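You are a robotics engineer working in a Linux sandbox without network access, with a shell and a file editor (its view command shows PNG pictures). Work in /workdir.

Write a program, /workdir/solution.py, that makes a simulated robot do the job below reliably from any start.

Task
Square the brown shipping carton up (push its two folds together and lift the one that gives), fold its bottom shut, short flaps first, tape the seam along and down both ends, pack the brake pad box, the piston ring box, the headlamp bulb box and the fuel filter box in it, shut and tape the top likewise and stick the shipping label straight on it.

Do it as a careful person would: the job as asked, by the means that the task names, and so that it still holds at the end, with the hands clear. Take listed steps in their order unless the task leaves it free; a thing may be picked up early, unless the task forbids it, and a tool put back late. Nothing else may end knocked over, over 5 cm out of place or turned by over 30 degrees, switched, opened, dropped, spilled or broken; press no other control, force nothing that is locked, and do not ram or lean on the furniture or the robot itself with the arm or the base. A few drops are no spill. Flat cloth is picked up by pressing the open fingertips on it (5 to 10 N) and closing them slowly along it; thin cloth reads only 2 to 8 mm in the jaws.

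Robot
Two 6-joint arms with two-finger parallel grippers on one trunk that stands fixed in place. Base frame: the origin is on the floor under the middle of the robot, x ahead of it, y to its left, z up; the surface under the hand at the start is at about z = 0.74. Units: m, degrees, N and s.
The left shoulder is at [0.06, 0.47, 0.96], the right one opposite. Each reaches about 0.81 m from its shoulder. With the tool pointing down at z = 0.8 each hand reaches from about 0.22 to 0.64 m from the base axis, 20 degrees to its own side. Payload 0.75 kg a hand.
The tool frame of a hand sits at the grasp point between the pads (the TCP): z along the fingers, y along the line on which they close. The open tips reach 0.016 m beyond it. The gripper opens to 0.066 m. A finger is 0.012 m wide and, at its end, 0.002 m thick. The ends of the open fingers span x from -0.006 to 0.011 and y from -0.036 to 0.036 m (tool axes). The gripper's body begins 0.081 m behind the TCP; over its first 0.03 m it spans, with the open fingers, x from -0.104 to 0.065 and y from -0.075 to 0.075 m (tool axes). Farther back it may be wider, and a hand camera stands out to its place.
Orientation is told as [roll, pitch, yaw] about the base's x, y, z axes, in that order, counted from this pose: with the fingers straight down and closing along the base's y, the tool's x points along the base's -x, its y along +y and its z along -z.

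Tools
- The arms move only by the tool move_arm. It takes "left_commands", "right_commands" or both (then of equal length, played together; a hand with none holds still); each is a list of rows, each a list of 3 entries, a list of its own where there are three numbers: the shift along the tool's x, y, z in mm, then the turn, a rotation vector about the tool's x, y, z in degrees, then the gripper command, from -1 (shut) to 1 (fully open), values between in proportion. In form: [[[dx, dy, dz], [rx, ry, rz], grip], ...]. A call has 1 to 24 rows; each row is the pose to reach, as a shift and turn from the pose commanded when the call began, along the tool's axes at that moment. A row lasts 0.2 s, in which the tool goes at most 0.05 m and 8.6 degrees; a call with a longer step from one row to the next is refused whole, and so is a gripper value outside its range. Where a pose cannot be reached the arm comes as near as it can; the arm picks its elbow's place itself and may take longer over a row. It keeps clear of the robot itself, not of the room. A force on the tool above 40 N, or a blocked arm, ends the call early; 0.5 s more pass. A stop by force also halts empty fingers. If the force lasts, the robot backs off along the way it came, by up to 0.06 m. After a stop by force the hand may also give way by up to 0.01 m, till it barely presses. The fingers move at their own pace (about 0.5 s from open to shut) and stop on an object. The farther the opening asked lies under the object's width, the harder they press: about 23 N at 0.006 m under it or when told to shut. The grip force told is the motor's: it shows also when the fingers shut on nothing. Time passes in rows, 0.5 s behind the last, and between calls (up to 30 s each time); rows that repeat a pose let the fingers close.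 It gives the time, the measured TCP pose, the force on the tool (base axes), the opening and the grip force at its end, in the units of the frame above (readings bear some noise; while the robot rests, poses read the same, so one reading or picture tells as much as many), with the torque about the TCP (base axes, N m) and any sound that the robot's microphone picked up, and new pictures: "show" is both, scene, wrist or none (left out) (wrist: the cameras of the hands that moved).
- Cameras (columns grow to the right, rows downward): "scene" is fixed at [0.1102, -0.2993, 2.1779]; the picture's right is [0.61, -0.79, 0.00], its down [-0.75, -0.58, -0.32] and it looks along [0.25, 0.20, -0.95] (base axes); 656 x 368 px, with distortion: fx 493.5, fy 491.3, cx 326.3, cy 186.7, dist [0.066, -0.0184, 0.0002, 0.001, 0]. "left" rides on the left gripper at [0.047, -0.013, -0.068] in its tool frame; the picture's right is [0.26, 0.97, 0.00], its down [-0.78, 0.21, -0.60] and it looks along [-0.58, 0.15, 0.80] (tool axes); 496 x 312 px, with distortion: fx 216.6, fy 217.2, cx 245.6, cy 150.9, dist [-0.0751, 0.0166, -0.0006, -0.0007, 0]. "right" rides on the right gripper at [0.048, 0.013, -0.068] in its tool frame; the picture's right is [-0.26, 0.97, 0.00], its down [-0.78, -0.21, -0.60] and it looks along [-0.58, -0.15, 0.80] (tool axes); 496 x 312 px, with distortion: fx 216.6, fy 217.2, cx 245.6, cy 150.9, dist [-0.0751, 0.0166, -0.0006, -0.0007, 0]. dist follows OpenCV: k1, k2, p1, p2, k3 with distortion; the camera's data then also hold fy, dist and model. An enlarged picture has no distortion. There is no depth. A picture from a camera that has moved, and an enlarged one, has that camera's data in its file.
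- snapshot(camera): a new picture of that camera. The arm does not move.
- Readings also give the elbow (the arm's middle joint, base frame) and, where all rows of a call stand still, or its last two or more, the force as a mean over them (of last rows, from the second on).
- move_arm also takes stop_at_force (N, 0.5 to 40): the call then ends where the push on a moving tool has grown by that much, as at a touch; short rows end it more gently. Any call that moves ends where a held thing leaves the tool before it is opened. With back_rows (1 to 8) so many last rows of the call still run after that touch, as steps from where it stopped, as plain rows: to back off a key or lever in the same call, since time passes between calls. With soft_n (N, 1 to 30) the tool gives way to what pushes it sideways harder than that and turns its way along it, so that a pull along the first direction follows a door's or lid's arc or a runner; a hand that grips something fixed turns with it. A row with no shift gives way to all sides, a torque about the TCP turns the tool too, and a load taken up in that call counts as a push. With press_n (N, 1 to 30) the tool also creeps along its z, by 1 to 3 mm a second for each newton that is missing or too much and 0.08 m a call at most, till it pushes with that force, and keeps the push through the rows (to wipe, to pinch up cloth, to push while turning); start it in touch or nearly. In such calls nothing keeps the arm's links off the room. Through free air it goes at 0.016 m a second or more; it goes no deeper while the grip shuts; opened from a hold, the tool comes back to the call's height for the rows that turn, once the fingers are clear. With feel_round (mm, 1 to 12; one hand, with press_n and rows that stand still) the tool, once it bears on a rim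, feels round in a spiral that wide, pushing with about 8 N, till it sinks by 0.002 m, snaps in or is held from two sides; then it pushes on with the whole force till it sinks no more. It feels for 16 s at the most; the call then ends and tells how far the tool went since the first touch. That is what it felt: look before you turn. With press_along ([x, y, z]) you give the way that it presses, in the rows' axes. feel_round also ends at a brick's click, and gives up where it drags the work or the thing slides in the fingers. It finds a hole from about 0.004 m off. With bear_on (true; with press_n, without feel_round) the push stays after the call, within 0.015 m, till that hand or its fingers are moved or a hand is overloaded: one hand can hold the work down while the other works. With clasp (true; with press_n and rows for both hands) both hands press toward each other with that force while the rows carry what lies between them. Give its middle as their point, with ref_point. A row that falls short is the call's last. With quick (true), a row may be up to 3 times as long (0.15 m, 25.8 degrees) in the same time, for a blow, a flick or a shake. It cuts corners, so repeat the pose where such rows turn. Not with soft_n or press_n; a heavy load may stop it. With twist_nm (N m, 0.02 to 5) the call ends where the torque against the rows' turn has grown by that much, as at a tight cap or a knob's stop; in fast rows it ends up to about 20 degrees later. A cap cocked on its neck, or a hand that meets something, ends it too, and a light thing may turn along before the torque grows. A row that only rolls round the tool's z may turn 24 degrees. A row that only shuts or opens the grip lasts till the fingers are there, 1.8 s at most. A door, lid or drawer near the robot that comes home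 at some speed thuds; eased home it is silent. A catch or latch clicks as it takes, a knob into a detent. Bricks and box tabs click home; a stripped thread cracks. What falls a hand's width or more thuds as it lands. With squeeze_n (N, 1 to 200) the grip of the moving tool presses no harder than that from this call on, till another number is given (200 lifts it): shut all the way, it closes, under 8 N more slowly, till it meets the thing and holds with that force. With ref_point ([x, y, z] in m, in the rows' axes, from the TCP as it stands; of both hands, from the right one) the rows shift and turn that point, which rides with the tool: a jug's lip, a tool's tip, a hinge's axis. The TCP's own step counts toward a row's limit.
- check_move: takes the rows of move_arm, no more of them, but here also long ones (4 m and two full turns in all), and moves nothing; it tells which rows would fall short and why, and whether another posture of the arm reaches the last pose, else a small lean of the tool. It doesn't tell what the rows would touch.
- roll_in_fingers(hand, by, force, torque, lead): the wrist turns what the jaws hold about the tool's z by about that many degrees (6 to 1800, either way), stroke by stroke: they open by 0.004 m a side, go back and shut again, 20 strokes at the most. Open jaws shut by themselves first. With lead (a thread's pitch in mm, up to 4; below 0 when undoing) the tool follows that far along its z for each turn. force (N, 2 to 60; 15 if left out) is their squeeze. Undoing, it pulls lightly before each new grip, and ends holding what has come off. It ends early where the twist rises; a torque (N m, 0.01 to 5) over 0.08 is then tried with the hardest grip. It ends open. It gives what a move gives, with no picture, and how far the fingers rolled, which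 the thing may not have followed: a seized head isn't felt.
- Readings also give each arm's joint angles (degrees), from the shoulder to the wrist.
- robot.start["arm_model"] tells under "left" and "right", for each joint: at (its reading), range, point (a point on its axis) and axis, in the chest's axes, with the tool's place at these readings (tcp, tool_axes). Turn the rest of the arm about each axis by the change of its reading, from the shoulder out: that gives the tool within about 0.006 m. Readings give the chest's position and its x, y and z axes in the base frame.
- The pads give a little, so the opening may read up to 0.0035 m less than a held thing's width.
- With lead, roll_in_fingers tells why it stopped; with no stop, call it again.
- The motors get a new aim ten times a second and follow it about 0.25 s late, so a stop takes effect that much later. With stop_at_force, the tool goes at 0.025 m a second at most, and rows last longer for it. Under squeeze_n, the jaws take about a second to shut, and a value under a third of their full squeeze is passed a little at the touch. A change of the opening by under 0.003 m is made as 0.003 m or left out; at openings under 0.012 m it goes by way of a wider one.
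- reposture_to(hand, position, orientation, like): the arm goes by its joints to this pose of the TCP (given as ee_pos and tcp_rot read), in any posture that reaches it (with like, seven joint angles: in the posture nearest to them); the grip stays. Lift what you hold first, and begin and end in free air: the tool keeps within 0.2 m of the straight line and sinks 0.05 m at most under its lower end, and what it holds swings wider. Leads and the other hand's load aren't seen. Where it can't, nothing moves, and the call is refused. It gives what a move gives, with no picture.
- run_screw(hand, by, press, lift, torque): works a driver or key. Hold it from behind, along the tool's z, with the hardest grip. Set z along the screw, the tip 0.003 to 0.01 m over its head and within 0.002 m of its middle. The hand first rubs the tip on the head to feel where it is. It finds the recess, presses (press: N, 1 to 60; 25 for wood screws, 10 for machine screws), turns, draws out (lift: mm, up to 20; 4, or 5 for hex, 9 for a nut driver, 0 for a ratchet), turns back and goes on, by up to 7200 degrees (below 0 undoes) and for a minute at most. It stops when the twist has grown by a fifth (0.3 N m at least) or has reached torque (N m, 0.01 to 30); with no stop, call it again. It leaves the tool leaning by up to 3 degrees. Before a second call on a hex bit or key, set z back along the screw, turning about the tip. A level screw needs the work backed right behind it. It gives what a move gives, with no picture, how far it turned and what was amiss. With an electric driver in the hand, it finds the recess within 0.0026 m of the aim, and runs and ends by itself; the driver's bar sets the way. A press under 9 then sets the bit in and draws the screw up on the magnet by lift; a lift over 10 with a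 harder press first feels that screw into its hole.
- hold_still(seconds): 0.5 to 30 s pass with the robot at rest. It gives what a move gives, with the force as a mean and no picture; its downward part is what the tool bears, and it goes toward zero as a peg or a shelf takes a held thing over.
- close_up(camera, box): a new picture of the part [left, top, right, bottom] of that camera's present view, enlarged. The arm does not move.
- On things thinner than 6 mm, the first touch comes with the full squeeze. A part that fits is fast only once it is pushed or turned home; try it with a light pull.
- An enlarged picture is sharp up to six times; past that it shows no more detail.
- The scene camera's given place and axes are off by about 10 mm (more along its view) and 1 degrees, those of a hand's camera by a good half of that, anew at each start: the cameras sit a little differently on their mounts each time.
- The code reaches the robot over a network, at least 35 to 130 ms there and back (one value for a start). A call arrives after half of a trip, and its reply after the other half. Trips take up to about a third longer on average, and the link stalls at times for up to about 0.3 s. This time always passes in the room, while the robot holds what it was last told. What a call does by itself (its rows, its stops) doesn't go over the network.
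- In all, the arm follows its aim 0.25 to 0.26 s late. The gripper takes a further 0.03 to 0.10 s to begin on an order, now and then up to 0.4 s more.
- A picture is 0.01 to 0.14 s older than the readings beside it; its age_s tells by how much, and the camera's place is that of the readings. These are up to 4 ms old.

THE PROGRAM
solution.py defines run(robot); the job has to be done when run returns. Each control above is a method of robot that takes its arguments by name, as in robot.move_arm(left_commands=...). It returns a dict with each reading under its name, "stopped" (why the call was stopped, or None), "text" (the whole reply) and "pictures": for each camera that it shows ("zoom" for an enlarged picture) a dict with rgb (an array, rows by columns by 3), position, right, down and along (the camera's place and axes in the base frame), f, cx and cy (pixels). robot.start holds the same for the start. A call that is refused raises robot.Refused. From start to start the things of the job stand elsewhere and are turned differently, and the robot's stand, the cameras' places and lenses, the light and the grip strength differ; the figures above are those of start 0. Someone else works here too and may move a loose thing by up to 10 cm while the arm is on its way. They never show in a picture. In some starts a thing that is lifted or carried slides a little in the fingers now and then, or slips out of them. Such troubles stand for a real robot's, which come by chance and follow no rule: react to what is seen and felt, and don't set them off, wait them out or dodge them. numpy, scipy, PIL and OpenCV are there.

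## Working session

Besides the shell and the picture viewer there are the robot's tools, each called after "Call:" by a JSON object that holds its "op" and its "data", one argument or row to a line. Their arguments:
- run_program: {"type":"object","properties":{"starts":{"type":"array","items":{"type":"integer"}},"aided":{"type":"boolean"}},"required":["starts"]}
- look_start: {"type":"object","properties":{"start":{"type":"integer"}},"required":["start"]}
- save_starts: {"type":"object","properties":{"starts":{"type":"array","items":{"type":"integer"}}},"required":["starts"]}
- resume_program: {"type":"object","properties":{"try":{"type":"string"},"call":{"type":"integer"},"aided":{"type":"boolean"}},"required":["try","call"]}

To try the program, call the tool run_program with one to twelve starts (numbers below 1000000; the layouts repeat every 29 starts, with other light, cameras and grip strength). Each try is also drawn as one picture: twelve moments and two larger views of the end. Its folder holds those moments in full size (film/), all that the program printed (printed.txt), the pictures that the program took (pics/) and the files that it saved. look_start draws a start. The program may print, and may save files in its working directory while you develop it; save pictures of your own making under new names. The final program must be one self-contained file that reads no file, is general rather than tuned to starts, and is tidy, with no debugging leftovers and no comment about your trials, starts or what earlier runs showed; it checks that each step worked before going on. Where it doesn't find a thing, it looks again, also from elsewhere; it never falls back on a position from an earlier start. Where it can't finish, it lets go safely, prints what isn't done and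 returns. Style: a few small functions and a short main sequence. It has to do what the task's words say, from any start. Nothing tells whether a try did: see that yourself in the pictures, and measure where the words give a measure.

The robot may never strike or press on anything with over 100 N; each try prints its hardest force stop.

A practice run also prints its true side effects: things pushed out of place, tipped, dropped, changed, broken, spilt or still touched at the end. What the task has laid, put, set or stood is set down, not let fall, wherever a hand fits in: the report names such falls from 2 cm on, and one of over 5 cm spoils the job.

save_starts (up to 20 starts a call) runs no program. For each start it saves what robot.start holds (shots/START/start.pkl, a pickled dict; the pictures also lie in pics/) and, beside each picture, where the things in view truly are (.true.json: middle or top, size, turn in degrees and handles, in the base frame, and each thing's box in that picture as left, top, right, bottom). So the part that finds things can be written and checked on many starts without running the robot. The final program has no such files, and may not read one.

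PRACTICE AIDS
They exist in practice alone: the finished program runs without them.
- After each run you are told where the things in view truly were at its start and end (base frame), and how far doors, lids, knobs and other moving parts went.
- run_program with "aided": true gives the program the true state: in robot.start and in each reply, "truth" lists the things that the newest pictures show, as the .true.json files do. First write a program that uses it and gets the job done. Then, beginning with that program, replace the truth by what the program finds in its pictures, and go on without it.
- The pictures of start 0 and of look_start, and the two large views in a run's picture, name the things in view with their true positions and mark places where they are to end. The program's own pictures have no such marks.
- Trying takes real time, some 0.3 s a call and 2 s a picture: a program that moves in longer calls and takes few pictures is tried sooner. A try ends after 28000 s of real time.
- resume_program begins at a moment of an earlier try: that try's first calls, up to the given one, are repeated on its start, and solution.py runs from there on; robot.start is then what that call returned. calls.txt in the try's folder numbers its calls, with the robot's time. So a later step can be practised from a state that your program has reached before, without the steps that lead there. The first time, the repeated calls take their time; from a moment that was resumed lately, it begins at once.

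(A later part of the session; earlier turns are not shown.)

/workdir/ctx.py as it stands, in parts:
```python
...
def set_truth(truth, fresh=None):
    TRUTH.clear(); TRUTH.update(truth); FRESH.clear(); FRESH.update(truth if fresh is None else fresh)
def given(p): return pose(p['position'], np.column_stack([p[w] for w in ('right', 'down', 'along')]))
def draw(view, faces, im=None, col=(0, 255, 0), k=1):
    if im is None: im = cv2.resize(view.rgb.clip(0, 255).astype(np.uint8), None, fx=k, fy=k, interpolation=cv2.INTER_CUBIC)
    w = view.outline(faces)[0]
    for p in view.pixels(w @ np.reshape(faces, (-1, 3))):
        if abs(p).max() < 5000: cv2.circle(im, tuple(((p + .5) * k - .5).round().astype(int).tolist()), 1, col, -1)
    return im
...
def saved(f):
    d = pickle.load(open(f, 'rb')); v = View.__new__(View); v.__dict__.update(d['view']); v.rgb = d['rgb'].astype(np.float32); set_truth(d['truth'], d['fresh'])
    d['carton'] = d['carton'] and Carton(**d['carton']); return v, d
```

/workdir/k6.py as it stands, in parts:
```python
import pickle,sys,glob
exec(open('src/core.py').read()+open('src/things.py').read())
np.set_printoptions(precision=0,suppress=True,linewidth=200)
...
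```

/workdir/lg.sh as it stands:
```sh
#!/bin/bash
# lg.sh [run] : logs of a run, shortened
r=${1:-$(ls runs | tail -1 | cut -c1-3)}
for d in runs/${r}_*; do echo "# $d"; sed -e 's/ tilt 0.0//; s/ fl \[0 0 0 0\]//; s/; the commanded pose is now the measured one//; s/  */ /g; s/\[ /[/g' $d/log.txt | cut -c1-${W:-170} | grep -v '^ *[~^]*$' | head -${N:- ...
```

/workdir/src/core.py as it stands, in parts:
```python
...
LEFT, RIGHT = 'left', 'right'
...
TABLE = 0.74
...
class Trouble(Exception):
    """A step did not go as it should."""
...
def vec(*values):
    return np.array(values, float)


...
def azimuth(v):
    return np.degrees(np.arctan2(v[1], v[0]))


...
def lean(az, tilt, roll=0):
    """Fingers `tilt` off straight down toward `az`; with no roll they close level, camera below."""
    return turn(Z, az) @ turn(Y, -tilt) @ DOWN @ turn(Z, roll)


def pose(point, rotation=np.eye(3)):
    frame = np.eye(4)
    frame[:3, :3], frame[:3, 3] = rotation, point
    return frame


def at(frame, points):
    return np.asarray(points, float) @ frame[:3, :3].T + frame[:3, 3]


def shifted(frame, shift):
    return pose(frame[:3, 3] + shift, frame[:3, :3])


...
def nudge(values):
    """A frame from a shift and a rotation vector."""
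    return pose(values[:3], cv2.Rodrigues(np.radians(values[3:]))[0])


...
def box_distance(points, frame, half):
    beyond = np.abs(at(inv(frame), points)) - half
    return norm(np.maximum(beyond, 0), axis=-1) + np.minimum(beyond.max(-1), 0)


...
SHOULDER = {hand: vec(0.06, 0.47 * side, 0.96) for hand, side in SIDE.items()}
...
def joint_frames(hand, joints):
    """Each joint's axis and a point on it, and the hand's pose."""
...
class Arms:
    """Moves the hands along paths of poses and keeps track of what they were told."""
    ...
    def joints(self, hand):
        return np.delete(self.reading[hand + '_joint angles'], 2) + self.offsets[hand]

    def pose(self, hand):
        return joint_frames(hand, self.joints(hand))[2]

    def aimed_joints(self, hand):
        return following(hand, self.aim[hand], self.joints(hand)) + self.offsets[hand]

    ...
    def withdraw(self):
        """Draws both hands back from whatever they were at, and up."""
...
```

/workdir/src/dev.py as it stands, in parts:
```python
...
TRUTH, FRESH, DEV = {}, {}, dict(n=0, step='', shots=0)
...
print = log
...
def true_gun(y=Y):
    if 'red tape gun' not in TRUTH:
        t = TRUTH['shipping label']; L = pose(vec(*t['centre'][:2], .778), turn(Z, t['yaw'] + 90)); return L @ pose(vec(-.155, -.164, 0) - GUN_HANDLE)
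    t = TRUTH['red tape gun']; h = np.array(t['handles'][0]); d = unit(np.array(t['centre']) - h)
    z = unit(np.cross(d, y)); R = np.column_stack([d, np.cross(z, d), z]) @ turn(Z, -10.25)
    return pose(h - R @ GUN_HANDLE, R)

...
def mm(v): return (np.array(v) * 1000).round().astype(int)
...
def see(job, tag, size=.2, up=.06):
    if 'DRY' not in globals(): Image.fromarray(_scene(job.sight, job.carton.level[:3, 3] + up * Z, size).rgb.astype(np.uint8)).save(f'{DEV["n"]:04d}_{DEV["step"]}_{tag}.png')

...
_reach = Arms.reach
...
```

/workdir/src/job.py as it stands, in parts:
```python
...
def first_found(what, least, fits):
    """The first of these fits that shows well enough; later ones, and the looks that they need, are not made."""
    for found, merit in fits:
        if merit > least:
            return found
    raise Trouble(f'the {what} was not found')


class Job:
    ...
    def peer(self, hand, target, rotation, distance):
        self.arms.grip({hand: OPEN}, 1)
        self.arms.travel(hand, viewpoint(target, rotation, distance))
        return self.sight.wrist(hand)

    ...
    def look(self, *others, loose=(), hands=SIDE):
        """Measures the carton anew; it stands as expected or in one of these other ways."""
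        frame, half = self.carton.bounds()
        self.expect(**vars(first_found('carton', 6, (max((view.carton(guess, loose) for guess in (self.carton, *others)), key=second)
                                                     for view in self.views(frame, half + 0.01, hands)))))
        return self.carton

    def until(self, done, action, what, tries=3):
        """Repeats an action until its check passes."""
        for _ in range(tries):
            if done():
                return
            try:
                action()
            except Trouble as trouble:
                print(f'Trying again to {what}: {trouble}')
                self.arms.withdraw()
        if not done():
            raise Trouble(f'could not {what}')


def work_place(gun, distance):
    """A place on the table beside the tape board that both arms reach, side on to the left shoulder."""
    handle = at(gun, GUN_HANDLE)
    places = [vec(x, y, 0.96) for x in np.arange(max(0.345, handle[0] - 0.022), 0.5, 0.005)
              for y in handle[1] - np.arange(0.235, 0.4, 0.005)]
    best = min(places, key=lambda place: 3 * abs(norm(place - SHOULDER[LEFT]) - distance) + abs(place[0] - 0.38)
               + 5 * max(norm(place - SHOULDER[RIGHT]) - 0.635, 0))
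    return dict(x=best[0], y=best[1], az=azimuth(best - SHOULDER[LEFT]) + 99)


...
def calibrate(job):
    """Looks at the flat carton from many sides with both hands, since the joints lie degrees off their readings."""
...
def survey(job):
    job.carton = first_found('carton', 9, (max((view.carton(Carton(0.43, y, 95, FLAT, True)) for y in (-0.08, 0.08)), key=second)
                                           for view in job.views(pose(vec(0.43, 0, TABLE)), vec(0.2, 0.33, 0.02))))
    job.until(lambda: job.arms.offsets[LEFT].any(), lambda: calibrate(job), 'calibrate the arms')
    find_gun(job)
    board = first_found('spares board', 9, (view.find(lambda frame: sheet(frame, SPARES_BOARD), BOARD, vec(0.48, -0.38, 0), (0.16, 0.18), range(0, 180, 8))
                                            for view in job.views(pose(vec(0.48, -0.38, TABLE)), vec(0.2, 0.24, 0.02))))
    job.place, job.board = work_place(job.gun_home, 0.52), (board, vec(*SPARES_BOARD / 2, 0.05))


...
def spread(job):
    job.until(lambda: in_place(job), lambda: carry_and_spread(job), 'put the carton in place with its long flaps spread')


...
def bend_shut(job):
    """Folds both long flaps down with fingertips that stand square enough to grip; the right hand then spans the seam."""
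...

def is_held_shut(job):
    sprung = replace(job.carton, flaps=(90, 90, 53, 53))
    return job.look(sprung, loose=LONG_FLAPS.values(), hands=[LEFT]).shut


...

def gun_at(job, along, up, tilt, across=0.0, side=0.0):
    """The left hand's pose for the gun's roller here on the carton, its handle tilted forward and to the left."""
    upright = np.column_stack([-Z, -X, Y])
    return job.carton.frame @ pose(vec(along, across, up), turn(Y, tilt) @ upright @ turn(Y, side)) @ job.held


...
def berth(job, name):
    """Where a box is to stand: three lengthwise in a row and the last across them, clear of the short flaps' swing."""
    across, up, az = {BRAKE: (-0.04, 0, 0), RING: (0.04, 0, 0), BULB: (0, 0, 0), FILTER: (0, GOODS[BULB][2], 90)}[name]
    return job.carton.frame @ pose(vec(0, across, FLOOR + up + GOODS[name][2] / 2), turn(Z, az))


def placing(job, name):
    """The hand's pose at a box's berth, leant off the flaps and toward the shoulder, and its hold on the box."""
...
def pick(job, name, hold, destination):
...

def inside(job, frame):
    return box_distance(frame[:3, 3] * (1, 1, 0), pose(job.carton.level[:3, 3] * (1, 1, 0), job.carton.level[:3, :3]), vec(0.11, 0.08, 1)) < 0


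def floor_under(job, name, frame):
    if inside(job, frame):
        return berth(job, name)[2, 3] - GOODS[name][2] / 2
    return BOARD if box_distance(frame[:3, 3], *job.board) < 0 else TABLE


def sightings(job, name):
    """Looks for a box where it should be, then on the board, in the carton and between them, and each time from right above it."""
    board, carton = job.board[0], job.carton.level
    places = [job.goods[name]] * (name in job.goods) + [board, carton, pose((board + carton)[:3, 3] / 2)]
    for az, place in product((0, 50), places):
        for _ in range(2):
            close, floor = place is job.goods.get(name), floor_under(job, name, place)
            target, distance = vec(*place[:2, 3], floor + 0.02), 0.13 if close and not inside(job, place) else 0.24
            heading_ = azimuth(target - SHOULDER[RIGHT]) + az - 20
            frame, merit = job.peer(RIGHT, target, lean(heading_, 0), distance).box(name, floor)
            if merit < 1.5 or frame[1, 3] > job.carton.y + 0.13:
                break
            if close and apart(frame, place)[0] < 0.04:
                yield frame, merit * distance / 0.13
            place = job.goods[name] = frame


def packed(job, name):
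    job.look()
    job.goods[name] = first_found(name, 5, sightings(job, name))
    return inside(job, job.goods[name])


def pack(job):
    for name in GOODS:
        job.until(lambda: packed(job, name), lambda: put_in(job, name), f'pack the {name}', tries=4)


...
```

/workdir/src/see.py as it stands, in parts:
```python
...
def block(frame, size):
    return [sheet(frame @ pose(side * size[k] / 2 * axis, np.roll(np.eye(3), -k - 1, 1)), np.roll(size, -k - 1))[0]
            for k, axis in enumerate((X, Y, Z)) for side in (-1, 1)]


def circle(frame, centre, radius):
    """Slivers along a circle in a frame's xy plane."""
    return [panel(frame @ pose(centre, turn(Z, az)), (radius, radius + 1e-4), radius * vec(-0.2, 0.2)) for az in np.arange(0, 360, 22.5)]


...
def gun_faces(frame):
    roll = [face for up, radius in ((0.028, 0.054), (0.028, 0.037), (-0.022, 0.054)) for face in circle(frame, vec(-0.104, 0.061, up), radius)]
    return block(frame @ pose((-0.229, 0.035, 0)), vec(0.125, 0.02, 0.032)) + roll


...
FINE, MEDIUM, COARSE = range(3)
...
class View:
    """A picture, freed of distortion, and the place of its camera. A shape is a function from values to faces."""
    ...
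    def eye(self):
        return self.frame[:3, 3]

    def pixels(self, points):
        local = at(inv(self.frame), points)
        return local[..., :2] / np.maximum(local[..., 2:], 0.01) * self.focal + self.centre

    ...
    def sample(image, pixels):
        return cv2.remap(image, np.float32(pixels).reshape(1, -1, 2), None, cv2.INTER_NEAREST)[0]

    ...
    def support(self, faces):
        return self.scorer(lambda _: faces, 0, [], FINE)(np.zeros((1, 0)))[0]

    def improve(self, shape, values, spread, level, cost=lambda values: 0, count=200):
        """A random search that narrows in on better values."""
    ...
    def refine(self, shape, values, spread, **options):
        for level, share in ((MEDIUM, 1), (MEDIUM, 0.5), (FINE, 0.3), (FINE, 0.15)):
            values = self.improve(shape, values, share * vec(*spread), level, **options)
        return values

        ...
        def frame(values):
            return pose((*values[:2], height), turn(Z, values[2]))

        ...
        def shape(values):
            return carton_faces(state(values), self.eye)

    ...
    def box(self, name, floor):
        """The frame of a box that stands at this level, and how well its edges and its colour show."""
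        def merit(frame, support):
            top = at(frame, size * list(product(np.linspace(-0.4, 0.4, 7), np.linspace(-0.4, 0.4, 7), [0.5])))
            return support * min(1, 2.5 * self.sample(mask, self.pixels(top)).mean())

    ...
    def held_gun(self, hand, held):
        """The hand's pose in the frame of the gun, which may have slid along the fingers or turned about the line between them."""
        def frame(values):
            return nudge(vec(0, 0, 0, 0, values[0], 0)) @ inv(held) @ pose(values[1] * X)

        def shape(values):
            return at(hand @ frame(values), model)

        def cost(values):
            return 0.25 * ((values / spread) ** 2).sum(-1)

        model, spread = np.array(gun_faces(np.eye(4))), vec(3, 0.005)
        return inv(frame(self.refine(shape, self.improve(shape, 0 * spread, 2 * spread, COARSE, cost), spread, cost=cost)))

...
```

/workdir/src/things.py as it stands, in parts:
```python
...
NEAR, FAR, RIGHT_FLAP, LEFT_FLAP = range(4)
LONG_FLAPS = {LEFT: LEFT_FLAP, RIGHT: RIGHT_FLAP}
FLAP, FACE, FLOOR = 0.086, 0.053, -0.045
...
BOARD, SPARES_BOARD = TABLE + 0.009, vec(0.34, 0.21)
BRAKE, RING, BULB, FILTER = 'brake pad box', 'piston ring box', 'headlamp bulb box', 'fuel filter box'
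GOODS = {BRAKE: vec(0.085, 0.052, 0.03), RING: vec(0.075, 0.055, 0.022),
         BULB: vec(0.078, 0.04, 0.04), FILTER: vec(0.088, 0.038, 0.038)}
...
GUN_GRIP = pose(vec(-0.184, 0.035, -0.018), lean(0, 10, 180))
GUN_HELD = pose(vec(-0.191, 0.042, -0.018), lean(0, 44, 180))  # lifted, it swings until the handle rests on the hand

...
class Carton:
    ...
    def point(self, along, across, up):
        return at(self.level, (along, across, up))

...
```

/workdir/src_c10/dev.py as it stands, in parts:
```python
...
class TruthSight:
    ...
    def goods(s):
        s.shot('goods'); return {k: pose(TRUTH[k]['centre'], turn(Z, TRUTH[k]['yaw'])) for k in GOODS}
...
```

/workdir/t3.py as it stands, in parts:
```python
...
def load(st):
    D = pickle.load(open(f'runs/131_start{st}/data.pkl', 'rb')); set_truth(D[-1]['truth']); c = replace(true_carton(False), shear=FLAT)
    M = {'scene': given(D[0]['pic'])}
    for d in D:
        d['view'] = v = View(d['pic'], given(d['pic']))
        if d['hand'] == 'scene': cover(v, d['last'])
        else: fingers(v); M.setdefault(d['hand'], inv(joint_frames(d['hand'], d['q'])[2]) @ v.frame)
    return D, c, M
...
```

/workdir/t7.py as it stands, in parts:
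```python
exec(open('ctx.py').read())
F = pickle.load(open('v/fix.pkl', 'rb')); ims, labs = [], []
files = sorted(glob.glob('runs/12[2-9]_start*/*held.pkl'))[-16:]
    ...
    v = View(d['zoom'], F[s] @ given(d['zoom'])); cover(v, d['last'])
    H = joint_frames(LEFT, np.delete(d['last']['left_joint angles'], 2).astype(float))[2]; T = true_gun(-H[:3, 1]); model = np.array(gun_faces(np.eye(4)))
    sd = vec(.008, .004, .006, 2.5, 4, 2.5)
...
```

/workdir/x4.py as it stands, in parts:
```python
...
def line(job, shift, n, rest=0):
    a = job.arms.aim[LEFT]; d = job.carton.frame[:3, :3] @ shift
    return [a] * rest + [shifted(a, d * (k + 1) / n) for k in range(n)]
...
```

```bash
cd /workdir && N=120 ./lg.sh
```

```text
# runs/132_start3
== 0 survey 0 t=0
 3 (0.412,-0.092) az 85 sh 2 lying m 26 !! TRUE (0.405,-0.097) az 84 sh 2 lying fl [0 0 0 0] 
 5 (0.412,-0.092) az 85 sh 2 lying m 34 !! TRUE (0.405,-0.097) az 84 sh 2 lying fl [0 0 0 0] 
 34 (0.412,-0.092) az 85 sh 2 lying m 34 !! TRUE (0.405,-0.097) az 84 sh 2 lying fl [0 0 0 0] 
 60 (0.412,-0.093) az 85 sh 2 lying m 34 !! TRUE (0.405,-0.097) az 84 sh 2 lying fl [0 0 0 0] 
 63 tape gun [342 249] -1 m 26 err [-3 -5 0] 0
 65 spares board [507 -492] 167 m 23 err [0 0 -1] 0
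 offsets [-1.7 -0.7 0.2 4.3 1.7 -3.4] [0.2 -0.3 0.3 -0.9 0.1 -0.6]
== 1 square_up 65 t=151
 67 (0.406,-0.100) az 84 sh 2 lying m 36 stale 
 69 (0.406,-0.100) az 84 sh 2 lying m 36 stale 
 91 (0.413,-0.076) az 84 sh 89 lying fl [2 0 -4 4] m 37 
 wrist (0.413,-0.077) az 84 sh 89 lying fl [1 0 0 4] 
== 2 stand_up 96 t=226
 99 (0.414,-0.077) az 84 sh 89 lying fl [2 0 -3 4] m 40 
 114 (0.344,0.009) az 49 sh 75 fl [2 -1 -1 1] m 36 
== 3 spread 114 t=257
 116 (0.344,0.009) az 49 sh 75 fl [2 -1 -1 0] m 38 
 137 (0.344,0.016) az 41 sh 90 fl [2 -1 -24 -26] m 52 
== 4 fold_short_flaps 137 t=307
 164 (0.338,0.014) az 41 sh 89 fl [89 97 -24 -25] m 51 
== 5 fold_long_flaps 164 t=355
 168 (0.338,0.014) az 41 sh 89 fl [89 97 -25 -25] m 53 
 198 (0.339,0.013) az 39 sh 88 m 18 
 210 (0.337,0.015) az 39 sh 87 fl [90 90 57 89] m 17 !! TRUE (0.338,0.018) az 39 sh 88 
 229 (0.339,0.015) az 38 sh 88 m 18 
 239 (0.336,0.019) az 38 sh 88 fl [90 90 61 90] m 17 !! TRUE (0.336,0.022) az 38 sh 88 
 257 (0.337,0.019) az 37 sh 88 m 18 
 267 (0.334,0.024) az 37 sh 89 fl [90 90 85 91] m 16 
== 6 take_gun 267 t=499
 272 tape gun [340 251] -1 m 13 err [-5 -3 0] 1
== 7 tape_seam 285 t=541
 held err: nominal [1 -6 16] fit [8 -6 -17]
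 held err: nominal [5 -4 17] fit [11 -4 -7]
 held err: nominal [2 5 20] fit [12 5 -18]
 held err: nominal [0 1 18] fit [9 2 -17]
== 8 put_gun_back 396 t=664
 406 tape gun [348 247] -5 m 25 err [206 360 -364] -72
== 9 tip_over 406 t=683
 409 (0.337,0.020) az 38 sh 88 fl [90 90 85 91] m 11 
 440 (0.444,-0.078) az 89 sh 91 lying based fl [2 0 0 0] m 39 
== 10 stand_up 440 t=739
 442 (0.444,-0.078) az 89 sh 91 lying based fl [2 0 -1 1] m 40 
 459 (0.384,0.008) az 41 sh 92 based fl [4 1 0 1] m 40 
== 11 spread 459 t=776
 461 (0.383,0.008) az 41 sh 92 based fl [4 0 0 1] m 41 
 482 (0.375,0.011) az 43 sh 92 based fl [4 0 -24 -26] m 52 
== 12 pack 482 t=817
, in first_found
 for found, merit in fits:
 File "solution.py", line 1676, in each
 for f, m in fits: ms.append(round(m)); yield f, m
 File "solution.py", line 1492, in sightings
 places = [job.goods[name]] * (name in job.goods) + [board, carton, pose((board + carton)[:3, 3] / 2)]
KeyError: 'brake pad box'
== end call 484 t 816.9
```

```bash
cd /workdir && cat > t8.py <<'EOF'
exec(open('ctx.py').read())
ims, labs = [], []
for f in sorted(glob.glob(f'runs/{sys.argv[1]}/*tape_seam*.pkl'))[:8]:
    v, d = saved(f); H = d['hands'][LEFT]; model = np.array(gun_faces(np.eye(4)))
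    if 'scene' in f:
        T = true_gun(-H[:3, 1]); im = draw(v, at(H @ inv(GUN_HELD), model), draw(v, at(H @ inv(v.held_gun(H, GUN_HELD)), model)), (255, 0, 255)); im = draw(v, at(T, model), im, (0, 200, 255))
    else:
        v.rgb = 255 * (v.rgb / 255) ** .6; im = draw(v, at(H @ inv(GUN_HELD), model), None, (255, 0, 255)); im = draw(v, at(T, model), im, (0, 200, 255))
    ims.append(im); labs.append(f[-30:])
montage(ims[:4], 2, 'v/a.png', (800, 480), labs)
EOF
python3 t8.py 132_start3
```

```text
(no output)
```

View /workdir/v/a.png

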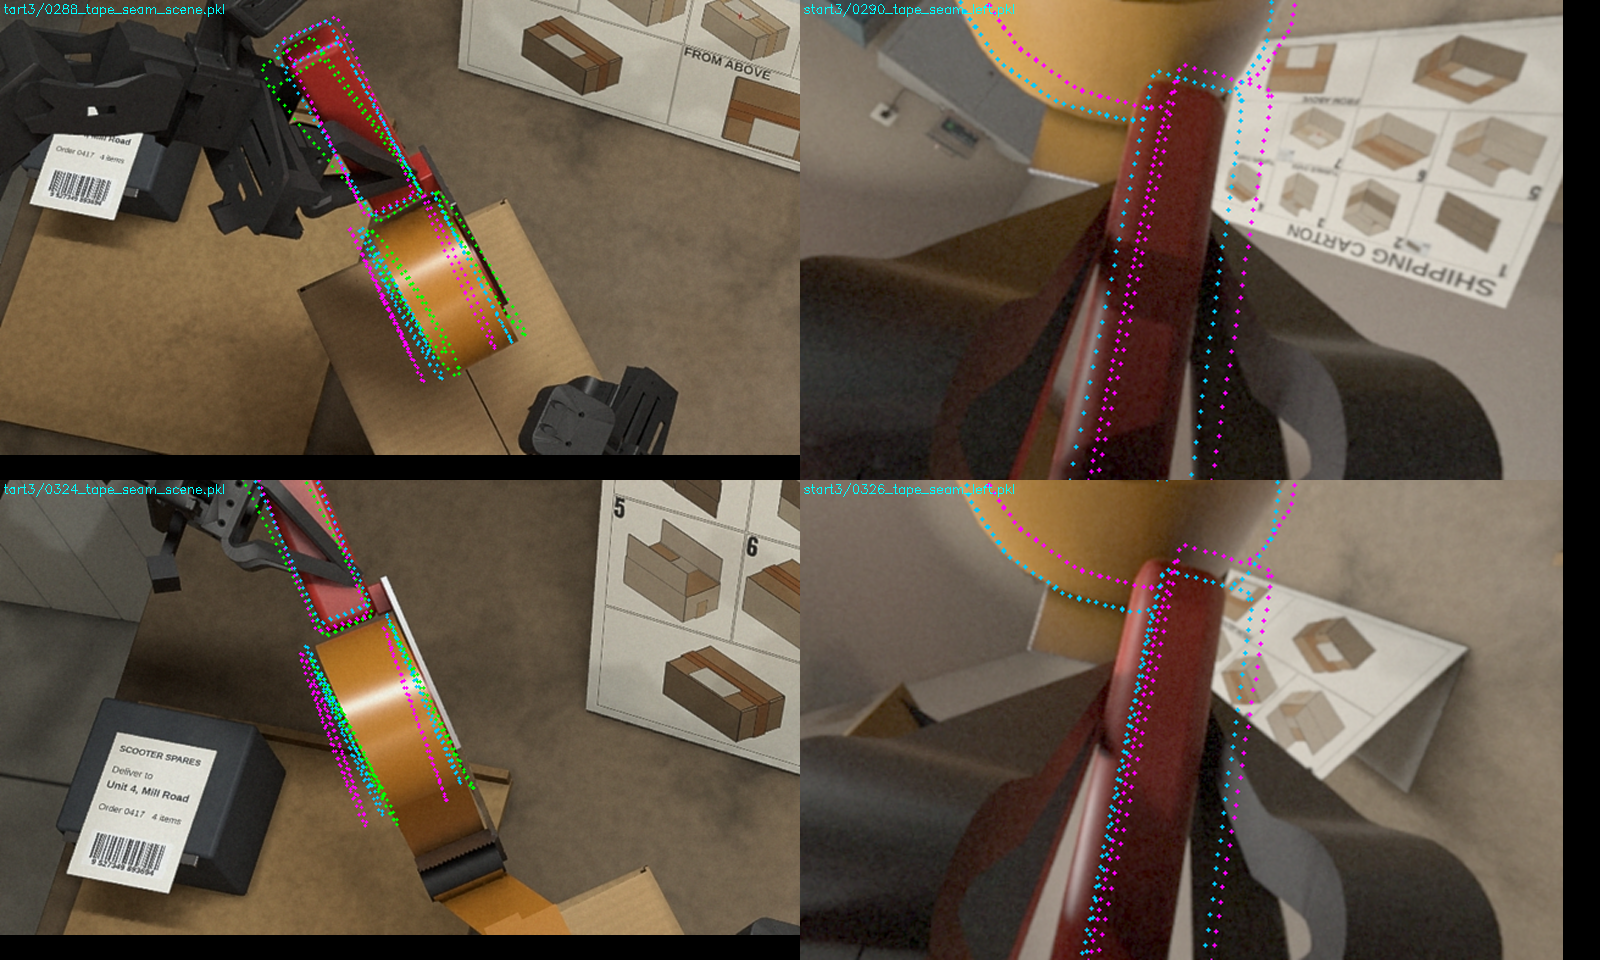

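```bash
cd /workdir && cat > t9.py <<'EOF'
exec(open('ctx.py').read())
for f in sorted(glob.glob(f'runs/132_start3/*tape_seam_scene.pkl')):
    v, d = saved(f); H = d['hands'][LEFT]; T = true_gun(-H[:3, 1]); h = inv(T) @ shifted(H, vec(-.001, .003, 0)); print(mm(h[:3, 3]), f'piv {np.degrees(np.arctan2(h[0, 2], -h[2, 2])):.1f} tw {np.degrees(np.arcsin(h[1, 2])):.1f}')
F = pickle.load(open('v/fix.pkl', 'rb')); ims = []
def rect(v, G, z):
    g = np.dstack(np.meshgrid(np.arange(-.31, .04, .0005), np.arange(.14, -.04, -.0005), [z])); px = v.pixels(at(G, g)).astype(np.float32); im = cv2.remap((255 * (v.rgb / 255) ** .7).astype(np.uint8), px, None, cv2.INTER_LINEAR)
    for x in range(20, 700, 100): cv2.line(im, (x, 0), (x, 360), (0, 255, 255), 1); cv2.putText(im, str(x // 2 - 310), (x + 2, 355), 0, .4, (0, 255, 255))
    for y in range(80, 360, 100): cv2.line(im, (0, y), (700, y), (0, 255, 255), 1); cv2.putText(im, str(140 - y // 2), (2, y - 2), 0, .4, (0, 255, 255))
    return im
for f in ('129_start15/019', '129_start15/023'):
    d = pickle.load(open(glob.glob(f'runs/{f}*held.pkl')[0], 'rb')); set_truth(d['truth'], d['fresh']); v = View(d['zoom'], F[15] @ given(d['zoom']))
    H = joint_frames(LEFT, np.delete(d['last']['left_joint angles'], 2).astype(float))[2]; ims.append(rect(v, true_gun(-H[:3, 1]), -.029))
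v, d = saved(glob.glob('runs/132_start3/0063*')[0]); ims.append(rect(v, true_gun(), -.027)); ims.append(rect(v, true_gun(), .026))
montage(ims, 2, 'v/a.png', (700, 360))
EOF
python3 t9.py
```

```text
[-188   36  -13] piv 48.3 tw -0.3
[-186   39  -13] piv 47.9 tw -0.2
[-188   36  -13] piv 49.9 tw 2.6
[-190   33  -16] piv 49.8 tw 2.0
```

View /workdir/v/a.png

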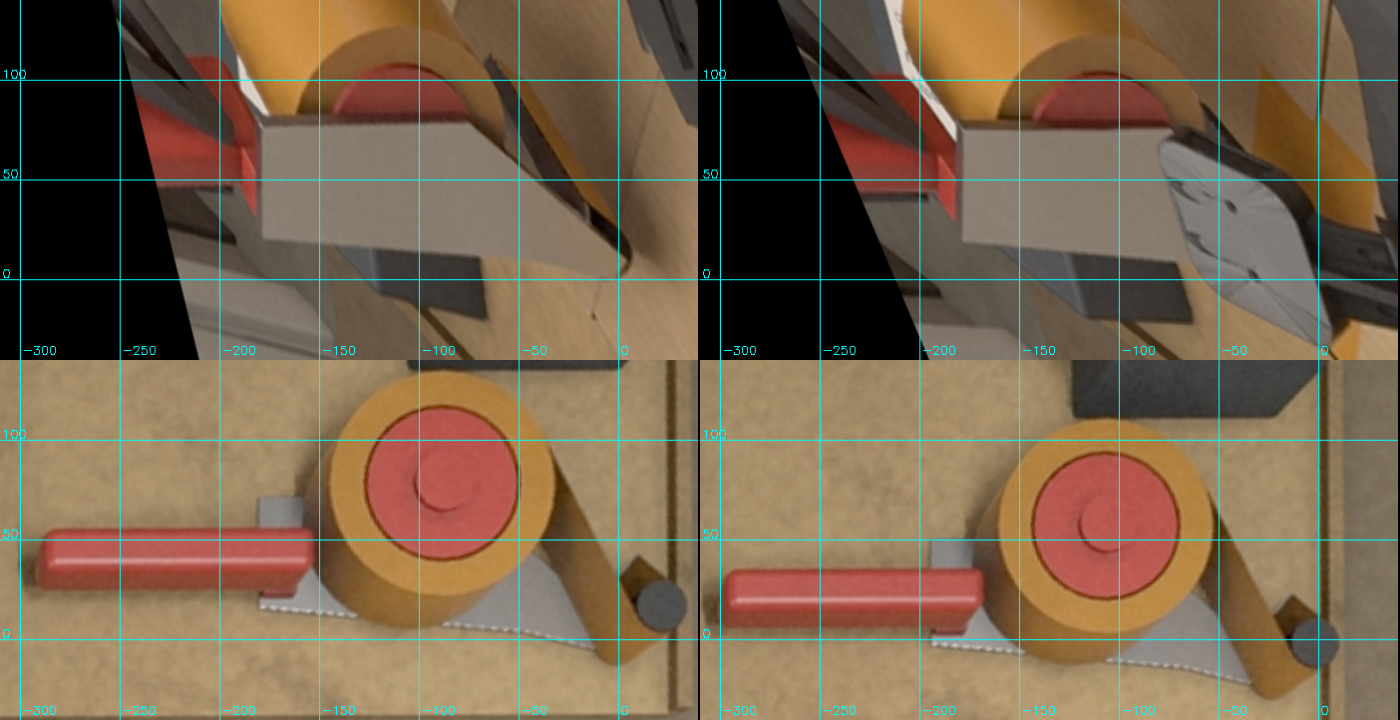

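```bash
cd /workdir && python3 - <<'EOF'
p='src/things.py'; s=open(p).read()
s=s.replace("pose(vec(-0.191, 0.042, -0.018), lean(0, 44, 180))","pose(vec(-0.188, 0.035, -0.014), lean(0, 48, 180))")
open(p,'w').write(s)
p='src/see.py'; s=open(p).read()
s=s.replace('''((0.028, 0.054), (0.028, 0.037), (-0.022, 0.054)) for face in circle(frame, vec(-0.104, 0.061, up), radius)]
    return block(frame @ pose((-0.229, 0.035, 0)), vec(0.125, 0.02, 0.032)) + roll''','''((0.025, 0.054), (0.025, 0.037), (-0.024, 0.054)) for face in circle(frame, vec(-0.104, 0.061, up), radius)]
    plate = at(frame, [(x, y, -0.029) for x, y in ((-0.178, 0.017), (0, -0.003), (-0.073, 0.074), (-0.178, 0.074))])
    return block(frame @ pose((-0.229, 0.035, 0)), vec(0.125, 0.02, 0.032)) + roll + [plate]''')
open(p,'w').write(s)
p='src/job.py'; s=open(p).read()
a=s.index('def is_held_shut'); b=s.index('def gun_at')
s=s[:a]+'''def shut_and_hold(job):
    job.look(replace(job.carton, flaps=(90, 90, 53, 53)), loose=LONG_FLAPS.values())
    bend_shut(job)
    if job.arms.pose(RIGHT)[2, 3] > job.carton.point(0, 0, FACE + 0.016)[2] or not job.look(loose=[LEFT_FLAP], hands=[LEFT]).shut:
        raise Trouble('a long flap is not down')


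def fold_long_flaps(job):
    spread(job)
    job.attempt(lambda: shut_and_hold(job), 'fold the long flaps')


'''+s[b:]
a=s.index('    def until('); b=s.index('def work_place')
s=s[:a]+'''    def attempt(self, action, what, tries=3):
        """Repeats an action until it goes without trouble."""
        for _ in range(tries):
            try:
                return action()
            except Trouble as trouble:
                print(f'Trouble in trying to {what}: {trouble}')
                self.arms.withdraw()
        raise Trouble(f'could not {what}')

    def until(self, done, action, what, tries=3):
        """Repeats an action until its check passes."""
        for _ in range(tries):
            if done():
                return
            with suppress(Trouble):
                self.attempt(action, what, 1)
        if not done():
            raise Trouble(f'could not {what}')


'''+s[b:]
s=s.replace("job.until(lambda: job.arms.offsets[LEFT].any(), lambda: calibrate(job), 'calibrate the arms')","job.attempt(lambda: calibrate(job), 'calibrate the arms')")
a=s.index('def inside('); b=s.index('def pack(job)')
s=s[:a]+'''def inside(job, frame):
    return box_distance(frame[:3, 3], job.carton.level, vec(0.11, 0.08, 1)) < 0


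def look_at_box(job, name, place, az, distance):
    floor = BOARD if box_distance(place[:3, 3], *job.board) < 0 else TABLE
    if inside(job, place):
        floor, distance = berth(job, name)[2, 3] - GOODS[name][2] / 2, 0.21
    target = vec(*place[:2, 3], floor + 0.02)
    return job.peer(RIGHT, target, lean(azimuth(target - SHOULDER[RIGHT]) + az, 0), distance).box(name, floor)


def box_sightings(job, name):
    """Looks for a box where it should be, then on the board, in the carton and between them, and checks each hint from close by."""
    board, carton = job.board[0], job.carton.level
    for az in (-20, 30):
        if name in job.goods:
            yield look_at_box(job, name, job.goods[name], az, 0.13)
        for place in (board, carton, pose((board + carton)[:3, 3] / 2)):
            hint, merit = look_at_box(job, name, place, az, 0.24)
            if merit > 1.5 and hint[1, 3] < job.carton.y + 0.13:
                yield look_at_box(job, name, hint, az, 0.13)


def packed(job, name):
    job.look()
    job.goods[name] = first_found(name, 4.5, box_sightings(job, name))
    return inside(job, job.goods[name])


'''+s[b:]
open(p,'w').write(s)
EOF
cat > t10.py <<'EOF'
exec(open('ctx.py').read())
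for f in sorted(glob.glob(f'runs/{sys.argv[1]}*/*tape_seam_scene.pkl')):
    v, d = saved(f); H = d['hands'][LEFT]
    if 'red tape gun' not in FRESH: continue
    T = true_gun(-H[:3, 1]); e = lambda held: mm(T[:3, :3].T @ ((H @ inv(held) - T)[:3, 3])); print(f[5:22], e(GUN_HELD), e(v.held_gun(H, GUN_HELD)), e(v.held_gun(H, GUN_HELD @ nudge(vec(0,0,0,0,6,0)))), e(v.held_gun(H, GUN_HELD @ nudge(vec(0,0,0,0,-6,0)))))
EOF
python3 t10.py 132; ./b.py -s -r 132 12
```

```text
132_start3/0288_t [ 0  1 -1] [ 2  1 -2] [ 2  1 -2] [ 2  1 -2]
132_start3/0324_t [ 3  4 -2] [ 7  3 -2] [ 7  3 -3] [ 7  3 -2]
132_start3/0345_t [ 1 13  5] [ 2 13  0] [ 2 13  0] [ 2 13  0]
132_start3/0378_t [-1  8  1] [-4  8  9] [  2   8 -25] [-7  8 11]
resume 132_start3 call 482
```

```bash
cd /workdir && python3 - <<'EOF'
p='src/see.py'; s=open(p).read()
s=s.replace('''        return inv(frame(self.refine(shape, self.improve(shape, 0 * spread, 2 * spread, COARSE, cost), spread, cost=cost)))''','''        values = self.refine(shape, self.improve(shape, 0 * spread, 2 * spread, COARSE, cost), spread, cost=cost)
        return inv(frame(values)) if self.support(shape(values)) > 7 else held''')
open(p,'w').write(s)
EOF
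./b.py -s -r 132 12
```

```text
resume 132_start3 call 482
```

Call:
{"op": "resume_program", "data": {
  "try": "132_start3",
  "call": 482,
  "aided": true
}}

```text
start 3: the program ran to its end; ended at 997 s after 121 calls; force stops 2, the hardest at 55 N; side effects: none; picture: runs/133_start3/film.png
truly, at the start (base frame, m): brake pad box middle [0.435, -0.424, 0.764], turned -17.0 degrees; brown shipping carton inside top [0.37, -0.008, 0.828], turned -96.0 degrees; piston ring box middle [0.412, -0.522, 0.76], turned -10.0 degrees; headlamp bulb box middle [0.581, -0.458, 0.769], turned -12.0 degrees; fuel filter box middle [0.558, -0.556, 0.768], turned -15.0 degrees; shipping label middle [0.504, 0.413, 0.824], turned -92.0 degrees; brown shipping carton left bottom flap middle [0.328, 0.032, 0.749], turned to 0.0 degrees (shut 90.0, open 0.0); brown shipping carton front bottom flap middle [0.321, -0.003, 0.742], turned to 0.0 degrees (shut 90.0, open 0.0); brown shipping carton left wall middle [0.418, 0.022, 0.749], turned to 2.0 degrees (shut 90.0, open 0.0); brown shipping carton left top flap middle [0.507, 0.013, 0.749], turned to 0.0 degrees (shut 90.0, open 0.0); brown shipping carton front top flap middle [0.508, -0.022, 0.742], turned to 0.0 degrees (shut 90.0, open 0.0); brown shipping carton back bottom flap middle [0.304, -0.172, 0.752], turned to 0.0 degrees (shut 90.0, open 0.0); brown shipping carton back wall middle [0.397, -0.182, 0.752], turned to 178.0 degrees (shut 90.0, open 0.0); brown shipping carton right wall middle [0.393, -0.217, 0.745], turned to 2.0 degrees (shut 90.0, open 0.0); brown shipping carton back top flap middle [0.49, -0.191, 0.752], turned to 0.0 degrees (shut 90.0, open 0.0); spares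 board middle [0.507, -0.492, 0.75], turned -103.0 degrees
truly, at the end (base frame, m): brown shipping carton middle [0.435, -0.048, 0.792], turned -137.0 degrees; brake pad box middle [0.401, -0.018, 0.762], turned 45.0 degrees; brown shipping carton inside top [0.376, 0.016, 0.748], turned -137.0 degrees; piston ring box middle [0.347, 0.044, 0.758], turned 42.0 degrees; headlamp bulb box middle [0.581, -0.458, 0.769], turned -12.0 degrees; fuel filter box middle [0.559, -0.556, 0.768], turned -15.0 degrees; shipping label middle [0.504, 0.413, 0.824], turned -92.0 degrees; brown shipping carton front top flap middle [0.447, -0.061, 0.883], turned to -23.7 degrees (shut 90.0, open 0.0); brown shipping carton right top flap middle [0.286, -0.068, 0.883], turned to 1.3 degrees (shut 90.0, open 0.0); spares board middle [0.507, -0.492, 0.75], turned -103.0 degrees; brown shipping carton back top flap middle [0.302, 0.088, 0.883], turned to -23.9 degrees (shut 90.0, open 0.0); brown shipping carton right wall middle [0.285, -0.069, 0.793], turned to 88.0 degrees (shut 90.0, open 0.0); brown shipping carton left top flap middle [0.463, 0.096, 0.883], turned to 1.3 degrees (shut 90.0, open 0.0); brown shipping carton right bottom flap middle [0.316, -0.038, 0.746], turned to 89.7 degrees (shut 90.0, open 0.0); brown shipping carton front bottom flap middle [0.406, -0.016, 0.742], turned to 89.8 degrees (shut 90.0, open 0.0); brown shipping carton back wall middle [0.314, 0.076, 0.793], turned to 92.0 degrees (shut 90.0, open 0.0)
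truly, parts that move: brown shipping carton left bottom flap turns from 90 (shut) to 0 (open) degrees: 0 at the start, 0 to 153.5 on the way, 89.7 at the end; brown shipping carton front bottom flap turns from 90 (shut) to 0 (open) degrees: 0 at the start, -45.7 to 90.4 on the way, 89.8 at the end; brown shipping carton left wall turns from 90 (shut) to 0 (open) degrees: 2 at the start, 2 to 135 on the way, 88 at the end; brown shipping carton left top flap turns from 90 (shut) to 0 (open) degrees: 0 at the start, 0 to 1.3 on the way, 1.3 at the end; brown shipping carton front top flap turns from 90 (shut) to 0 (open) degrees: 0 at the start, -45.5 to 3.1 on the way, -23.7 at the end; brown shipping carton back bottom flap turns from 90 (shut) to 0 (open) degrees: 0 at the start, -45 to 90.3 on the way, 90 at the end; brown shipping carton back wall turns from 90 (shut) to 0 (open) degrees: 178 at the start, 45 to 178 on the way, 92 at the end; brown shipping carton right wall turns from 90 (shut) to 0 (open) degrees: 2 at the start, 2 to 135 on the way, 88 at the end
```

```bash
cd /workdir && N=120 ./lg.sh
```

```text
# runs/133_start3
== 12 pack 486 t=820
 488 (0.375,0.011) az 43 sh 92 based fl [4 0 -24 -26] m 52 
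 496 brake pad box [433 -426] 163 m 11 err [-2 -2 0] 0
 NOTE 501 stopped in row 4 (right hand): the force on the tool passed its limit at 55 N (the readings are from after the stop)
 NOTE 502 stopped in row 6 (right hand): the force on the tool passed its limit at 40 N (the readings are from after the stop)
Trouble in trying to pack the brake pad box: stopped in row 6 (right hand): the force on the tool passed its limit at 40 N (the readings are from after the stop)
 506 (0.375,0.011) az 43 sh 92 based fl [4 0 -24 -24] m 52 
 510 brake pad box [407 -432] 165 m 8 err [-2 -3 0] 0
 528 (0.375,0.010) az 43 sh 92 based fl [4 0 -24 -26] m 52 pad [0 -39 -31] y2
 532 brake pad box [402 -21] 44 m 5 err [0 -3 1] -1
 535 (0.375,0.011) az 43 sh 92 based fl [3 1 -25 -26] m 53 
 543 piston ring box [411 -524] 170 m 8 err [-2 -2 0] 0
 563 (0.375,0.011) az 43 sh 92 based fl [4 1 -24 -26] m 52 pad [-1 -39 -31] y2 ring [2 43 -35] y-1
 603 piston ring box NOT FOUND [4, 4, 2, 2]
= first_found(name, 4.5, box_sightings(job, name))
 File "solution.py", line 1686, in first_found
 try: f = _first(what, least, each())
 File "solution.py", line 843, in first_found
 raise Trouble(f'the {what} was not found')
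<run_path>.Trouble: the piston ring box was not found
== end call 603 t 997.2
```

```bash
cd /workdir; sed -n '495,503p' runs/133_start3/calls.txt | cut -c1-260; cat > t11.py <<'EOF'
exec(open('ctx.py').read())
fs = sorted(glob.glob(f'runs/{sys.argv[1]}/*{sys.argv[2]}*.pkl'))[slice(*eval(sys.argv[3]))] if len(sys.argv) > 3 else sorted(glob.glob(f'runs/{sys.argv[1]}/*{sys.argv[2]}*.pkl'))
ims = []
for f in fs:
    v, d = saved(f); im = v.rgb.astype(np.uint8).copy(); im[cv2.Canny(v.covered * 255, 50, 100) > 0] = (255, 0, 255); ims.append(im)
montage(ims, 3, 'v/a.png', (496, 312), [f.split('/')[-1][:-4] for f in fs])
EOF
python3 t11.py 133_start3 pack_right '0,9'
```

```text
495 832.9 s move_arm
496 833.0 s snapshot
497 835.4 s move_arm
498 837.1 s move_arm
499 838.5 s move_arm
500 839.3 s move_arm
501 840.9 s move_arm
502 843.0 s move_arm
503 844.2 s move_arm
```

View /workdir/v/a.png

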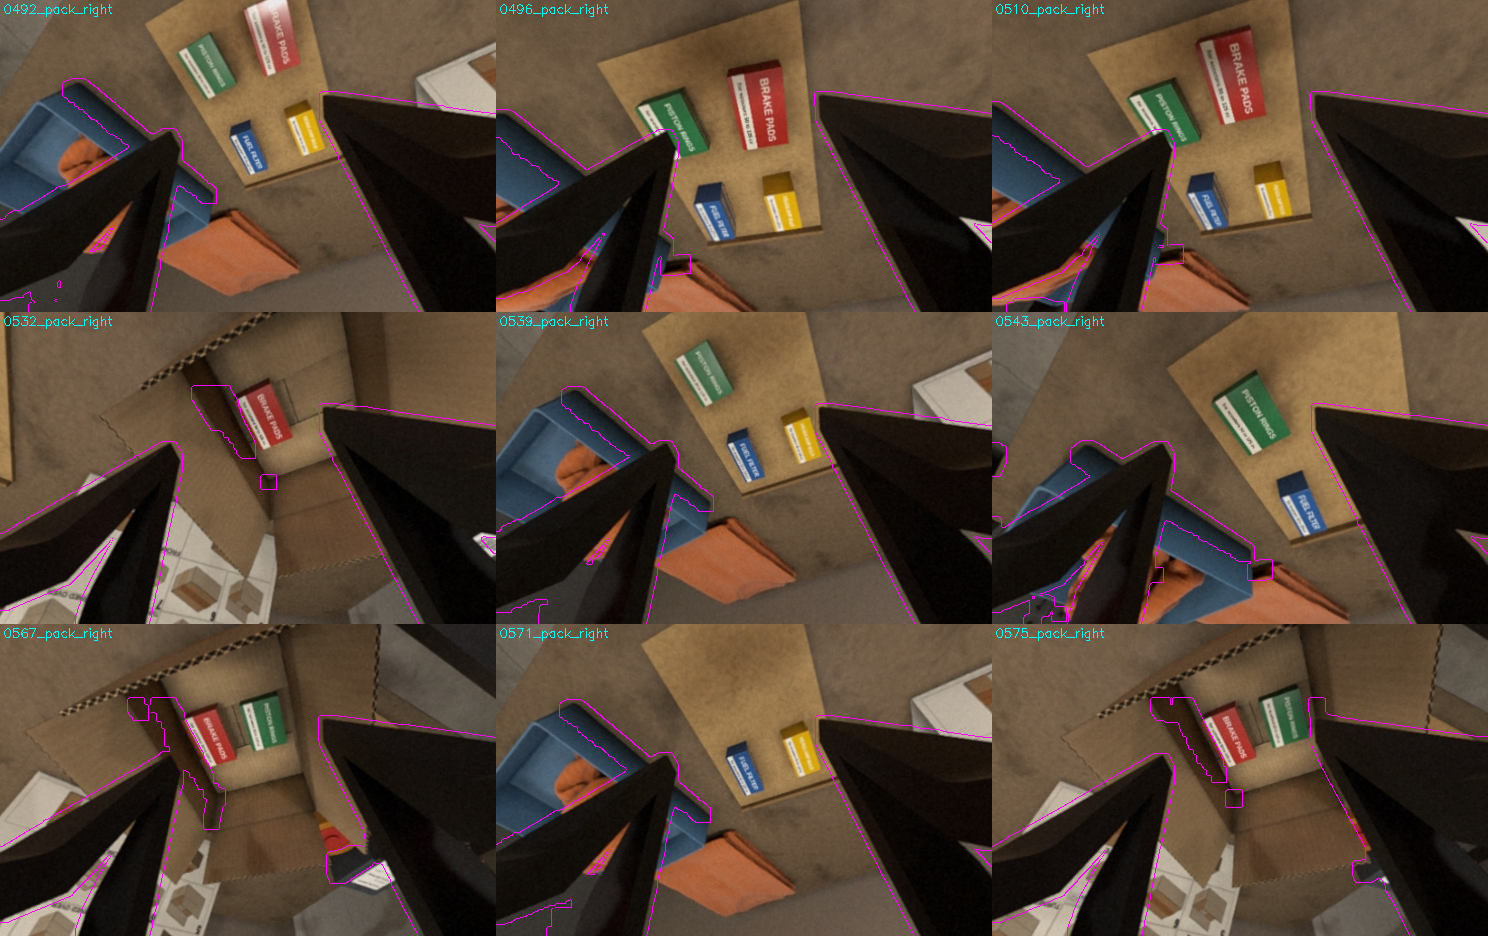

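```bash
cd /workdir && python3 - <<'EOF'
p='src/see.py'; s=open(p).read()
s=s.replace("            return support * min(1, 2.5 * self.sample(mask, self.pixels(top)).mean())","            return support * norm(frame[:3, 3] - self.eye) / 0.23 * min(1, 2.5 * self.sample(mask, self.pixels(top)).mean())")
open(p,'w').write(s)
EOF
cat > x15.py <<'EOF'
def one(job):
    packed(job, BRAKE); frame, hold = placing(job, BRAKE); arms = job.arms
    B = job.goods[BRAKE]
    def extra(arms, c):
        t = TRUTH[BRAKE]; H = inv(B) @ arms.pose(RIGHT)
        return f"inbox {mm(H[:3, 3])} z{H[:3, 2].round(2)} box {mm(at(inv(B), t['centre']))} q{arms.joints(RIGHT).round().astype(int)} d{(arms.aimed_joints(RIGHT) - arms.joints(RIGHT)).round(1)}"
    DEV['extra'] = extra; DEV['step'] = 'v'
    pick(job, BRAKE, hold, shifted(frame, 0.2 * Z))
STEPS = STEPS[:12] + (one,)
def reach(s, *a, **k): _reach(s, *a, **k)
Arms.reach = reach
EOF
./b.py -r 132 12 -x x15.py -v v -c 24
```

```text
resume 132_start3 call 482
```

Call:
{"op": "resume_program", "data": {
  "try": "132_start3",
  "call": 482,
  "aided": true
}}

```text
start 3: the program ran to its end; ended at 844 s after 25 calls; force stops 2, the hardest at 54 N; side effects: spare pads is still touched; picture: runs/134_start3/film.png
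truly, at the start (base frame, m): brake pad box middle [0.435, -0.424, 0.764], turned -17.0 degrees; brown shipping carton inside top [0.37, -0.008, 0.828], turned -96.0 degrees; piston ring box middle [0.412, -0.522, 0.76], turned -10.0 degrees; headlamp bulb box middle [0.581, -0.458, 0.769], turned -12.0 degrees; fuel filter box middle [0.558, -0.556, 0.768], turned -15.0 degrees; shipping label middle [0.504, 0.413, 0.824], turned -92.0 degrees; brown shipping carton left bottom flap middle [0.328, 0.032, 0.749], turned to 0.0 degrees (shut 90.0, open 0.0); brown shipping carton front bottom flap middle [0.321, -0.003, 0.742], turned to 0.0 degrees (shut 90.0, open 0.0); brown shipping carton left wall middle [0.418, 0.022, 0.749], turned to 2.0 degrees (shut 90.0, open 0.0); brown shipping carton left top flap middle [0.507, 0.013, 0.749], turned to 0.0 degrees (shut 90.0, open 0.0); brown shipping carton front top flap middle [0.508, -0.022, 0.742], turned to 0.0 degrees (shut 90.0, open 0.0); brown shipping carton back bottom flap middle [0.304, -0.172, 0.752], turned to 0.0 degrees (shut 90.0, open 0.0); brown shipping carton back wall middle [0.397, -0.182, 0.752], turned to 178.0 degrees (shut 90.0, open 0.0); brown shipping carton right wall middle [0.393, -0.217, 0.745], turned to 2.0 degrees (shut 90.0, open 0.0); brown shipping carton back top flap middle [0.49, -0.191, 0.752], turned to 0.0 degrees (shut 90.0, open 0.0); spares board middle [0.507, -0.492, 0.75], turned -103.0 degrees
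truly, at the end (base frame, m): brown shipping carton middle [0.436, -0.048, 0.793], turned -137.0 degrees; brake pad box middle [0.409, -0.429, 0.764], turned -15.0 degrees; brown shipping carton inside top [0.377, 0.016, 0.748], turned -137.0 degrees; piston ring box middle [0.413, -0.522, 0.76], turned -10.0 degrees; headlamp bulb box middle [0.581, -0.458, 0.769], turned -12.0 degrees; fuel filter box middle [0.559, -0.556, 0.768], turned -15.0 degrees; shipping label middle [0.504, 0.413, 0.824], turned -92.0 degrees; spares board middle [0.507, -0.492, 0.75], turned -103.0 degrees; brown shipping carton back top flap middle [0.301, 0.089, 0.882], turned to -23.9 degrees (shut 90.0, open 0.0); brown shipping carton front top flap middle [0.447, -0.06, 0.883], turned to -23.7 degrees (shut 90.0, open 0.0); brown shipping carton right wall middle [0.285, -0.069, 0.793], turned to 88.0 degrees (shut 90.0, open 0.0); brown shipping carton left top flap middle [0.463, 0.097, 0.883], turned to 1.3 degrees (shut 90.0, open 0.0); brown shipping carton right top flap middle [0.286, -0.068, 0.883], turned to 1.3 degrees (shut 90.0, open 0.0); brown shipping carton right bottom flap middle [0.316, -0.039, 0.746], turned to 89.7 degrees (shut 90.0, open 0.0); brown shipping carton front bottom flap middle [0.406, -0.016, 0.742], turned to 89.8 degrees (shut 90.0, open 0.0); laundry basket middle [0.465, -0.845, 0.782], turned -90.0 degrees
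truly, parts that move: brown shipping carton left bottom flap turns from 90 (shut) to 0 (open) degrees: 0 at the start, 0 to 0 on the way, 0 at the end; brown shipping carton front bottom flap turns from 90 (shut) to 0 (open) degrees: 0 at the start, 0 to 89.8 on the way, 89.8 at the end; brown shipping carton left wall turns from 90 (shut) to 0 (open) degrees: 2 at the start, 2 to 88 on the way, 88 at the end; brown shipping carton left top flap turns from 90 (shut) to 0 (open) degrees: 0 at the start, 0 to 1.3 on the way, 1.3 at the end; brown shipping carton front top flap turns from 90 (shut) to 0 (open) degrees: 0 at the start, -23.7 to 0 on the way, -23.7 at the end; brown shipping carton back bottom flap turns from 90 (shut) to 0 (open) degrees: 0 at the start, 0 to 0 on the way, 0 at the end; brown shipping carton back wall turns from 90 (shut) to 0 (open) degrees: 178 at the start, 92 to 178 on the way, 92 at the end; brown shipping carton right wall turns from 90 (shut) to 0 (open) degrees: 2 at the start, 2 to 88 on the way, 88 at the end
```

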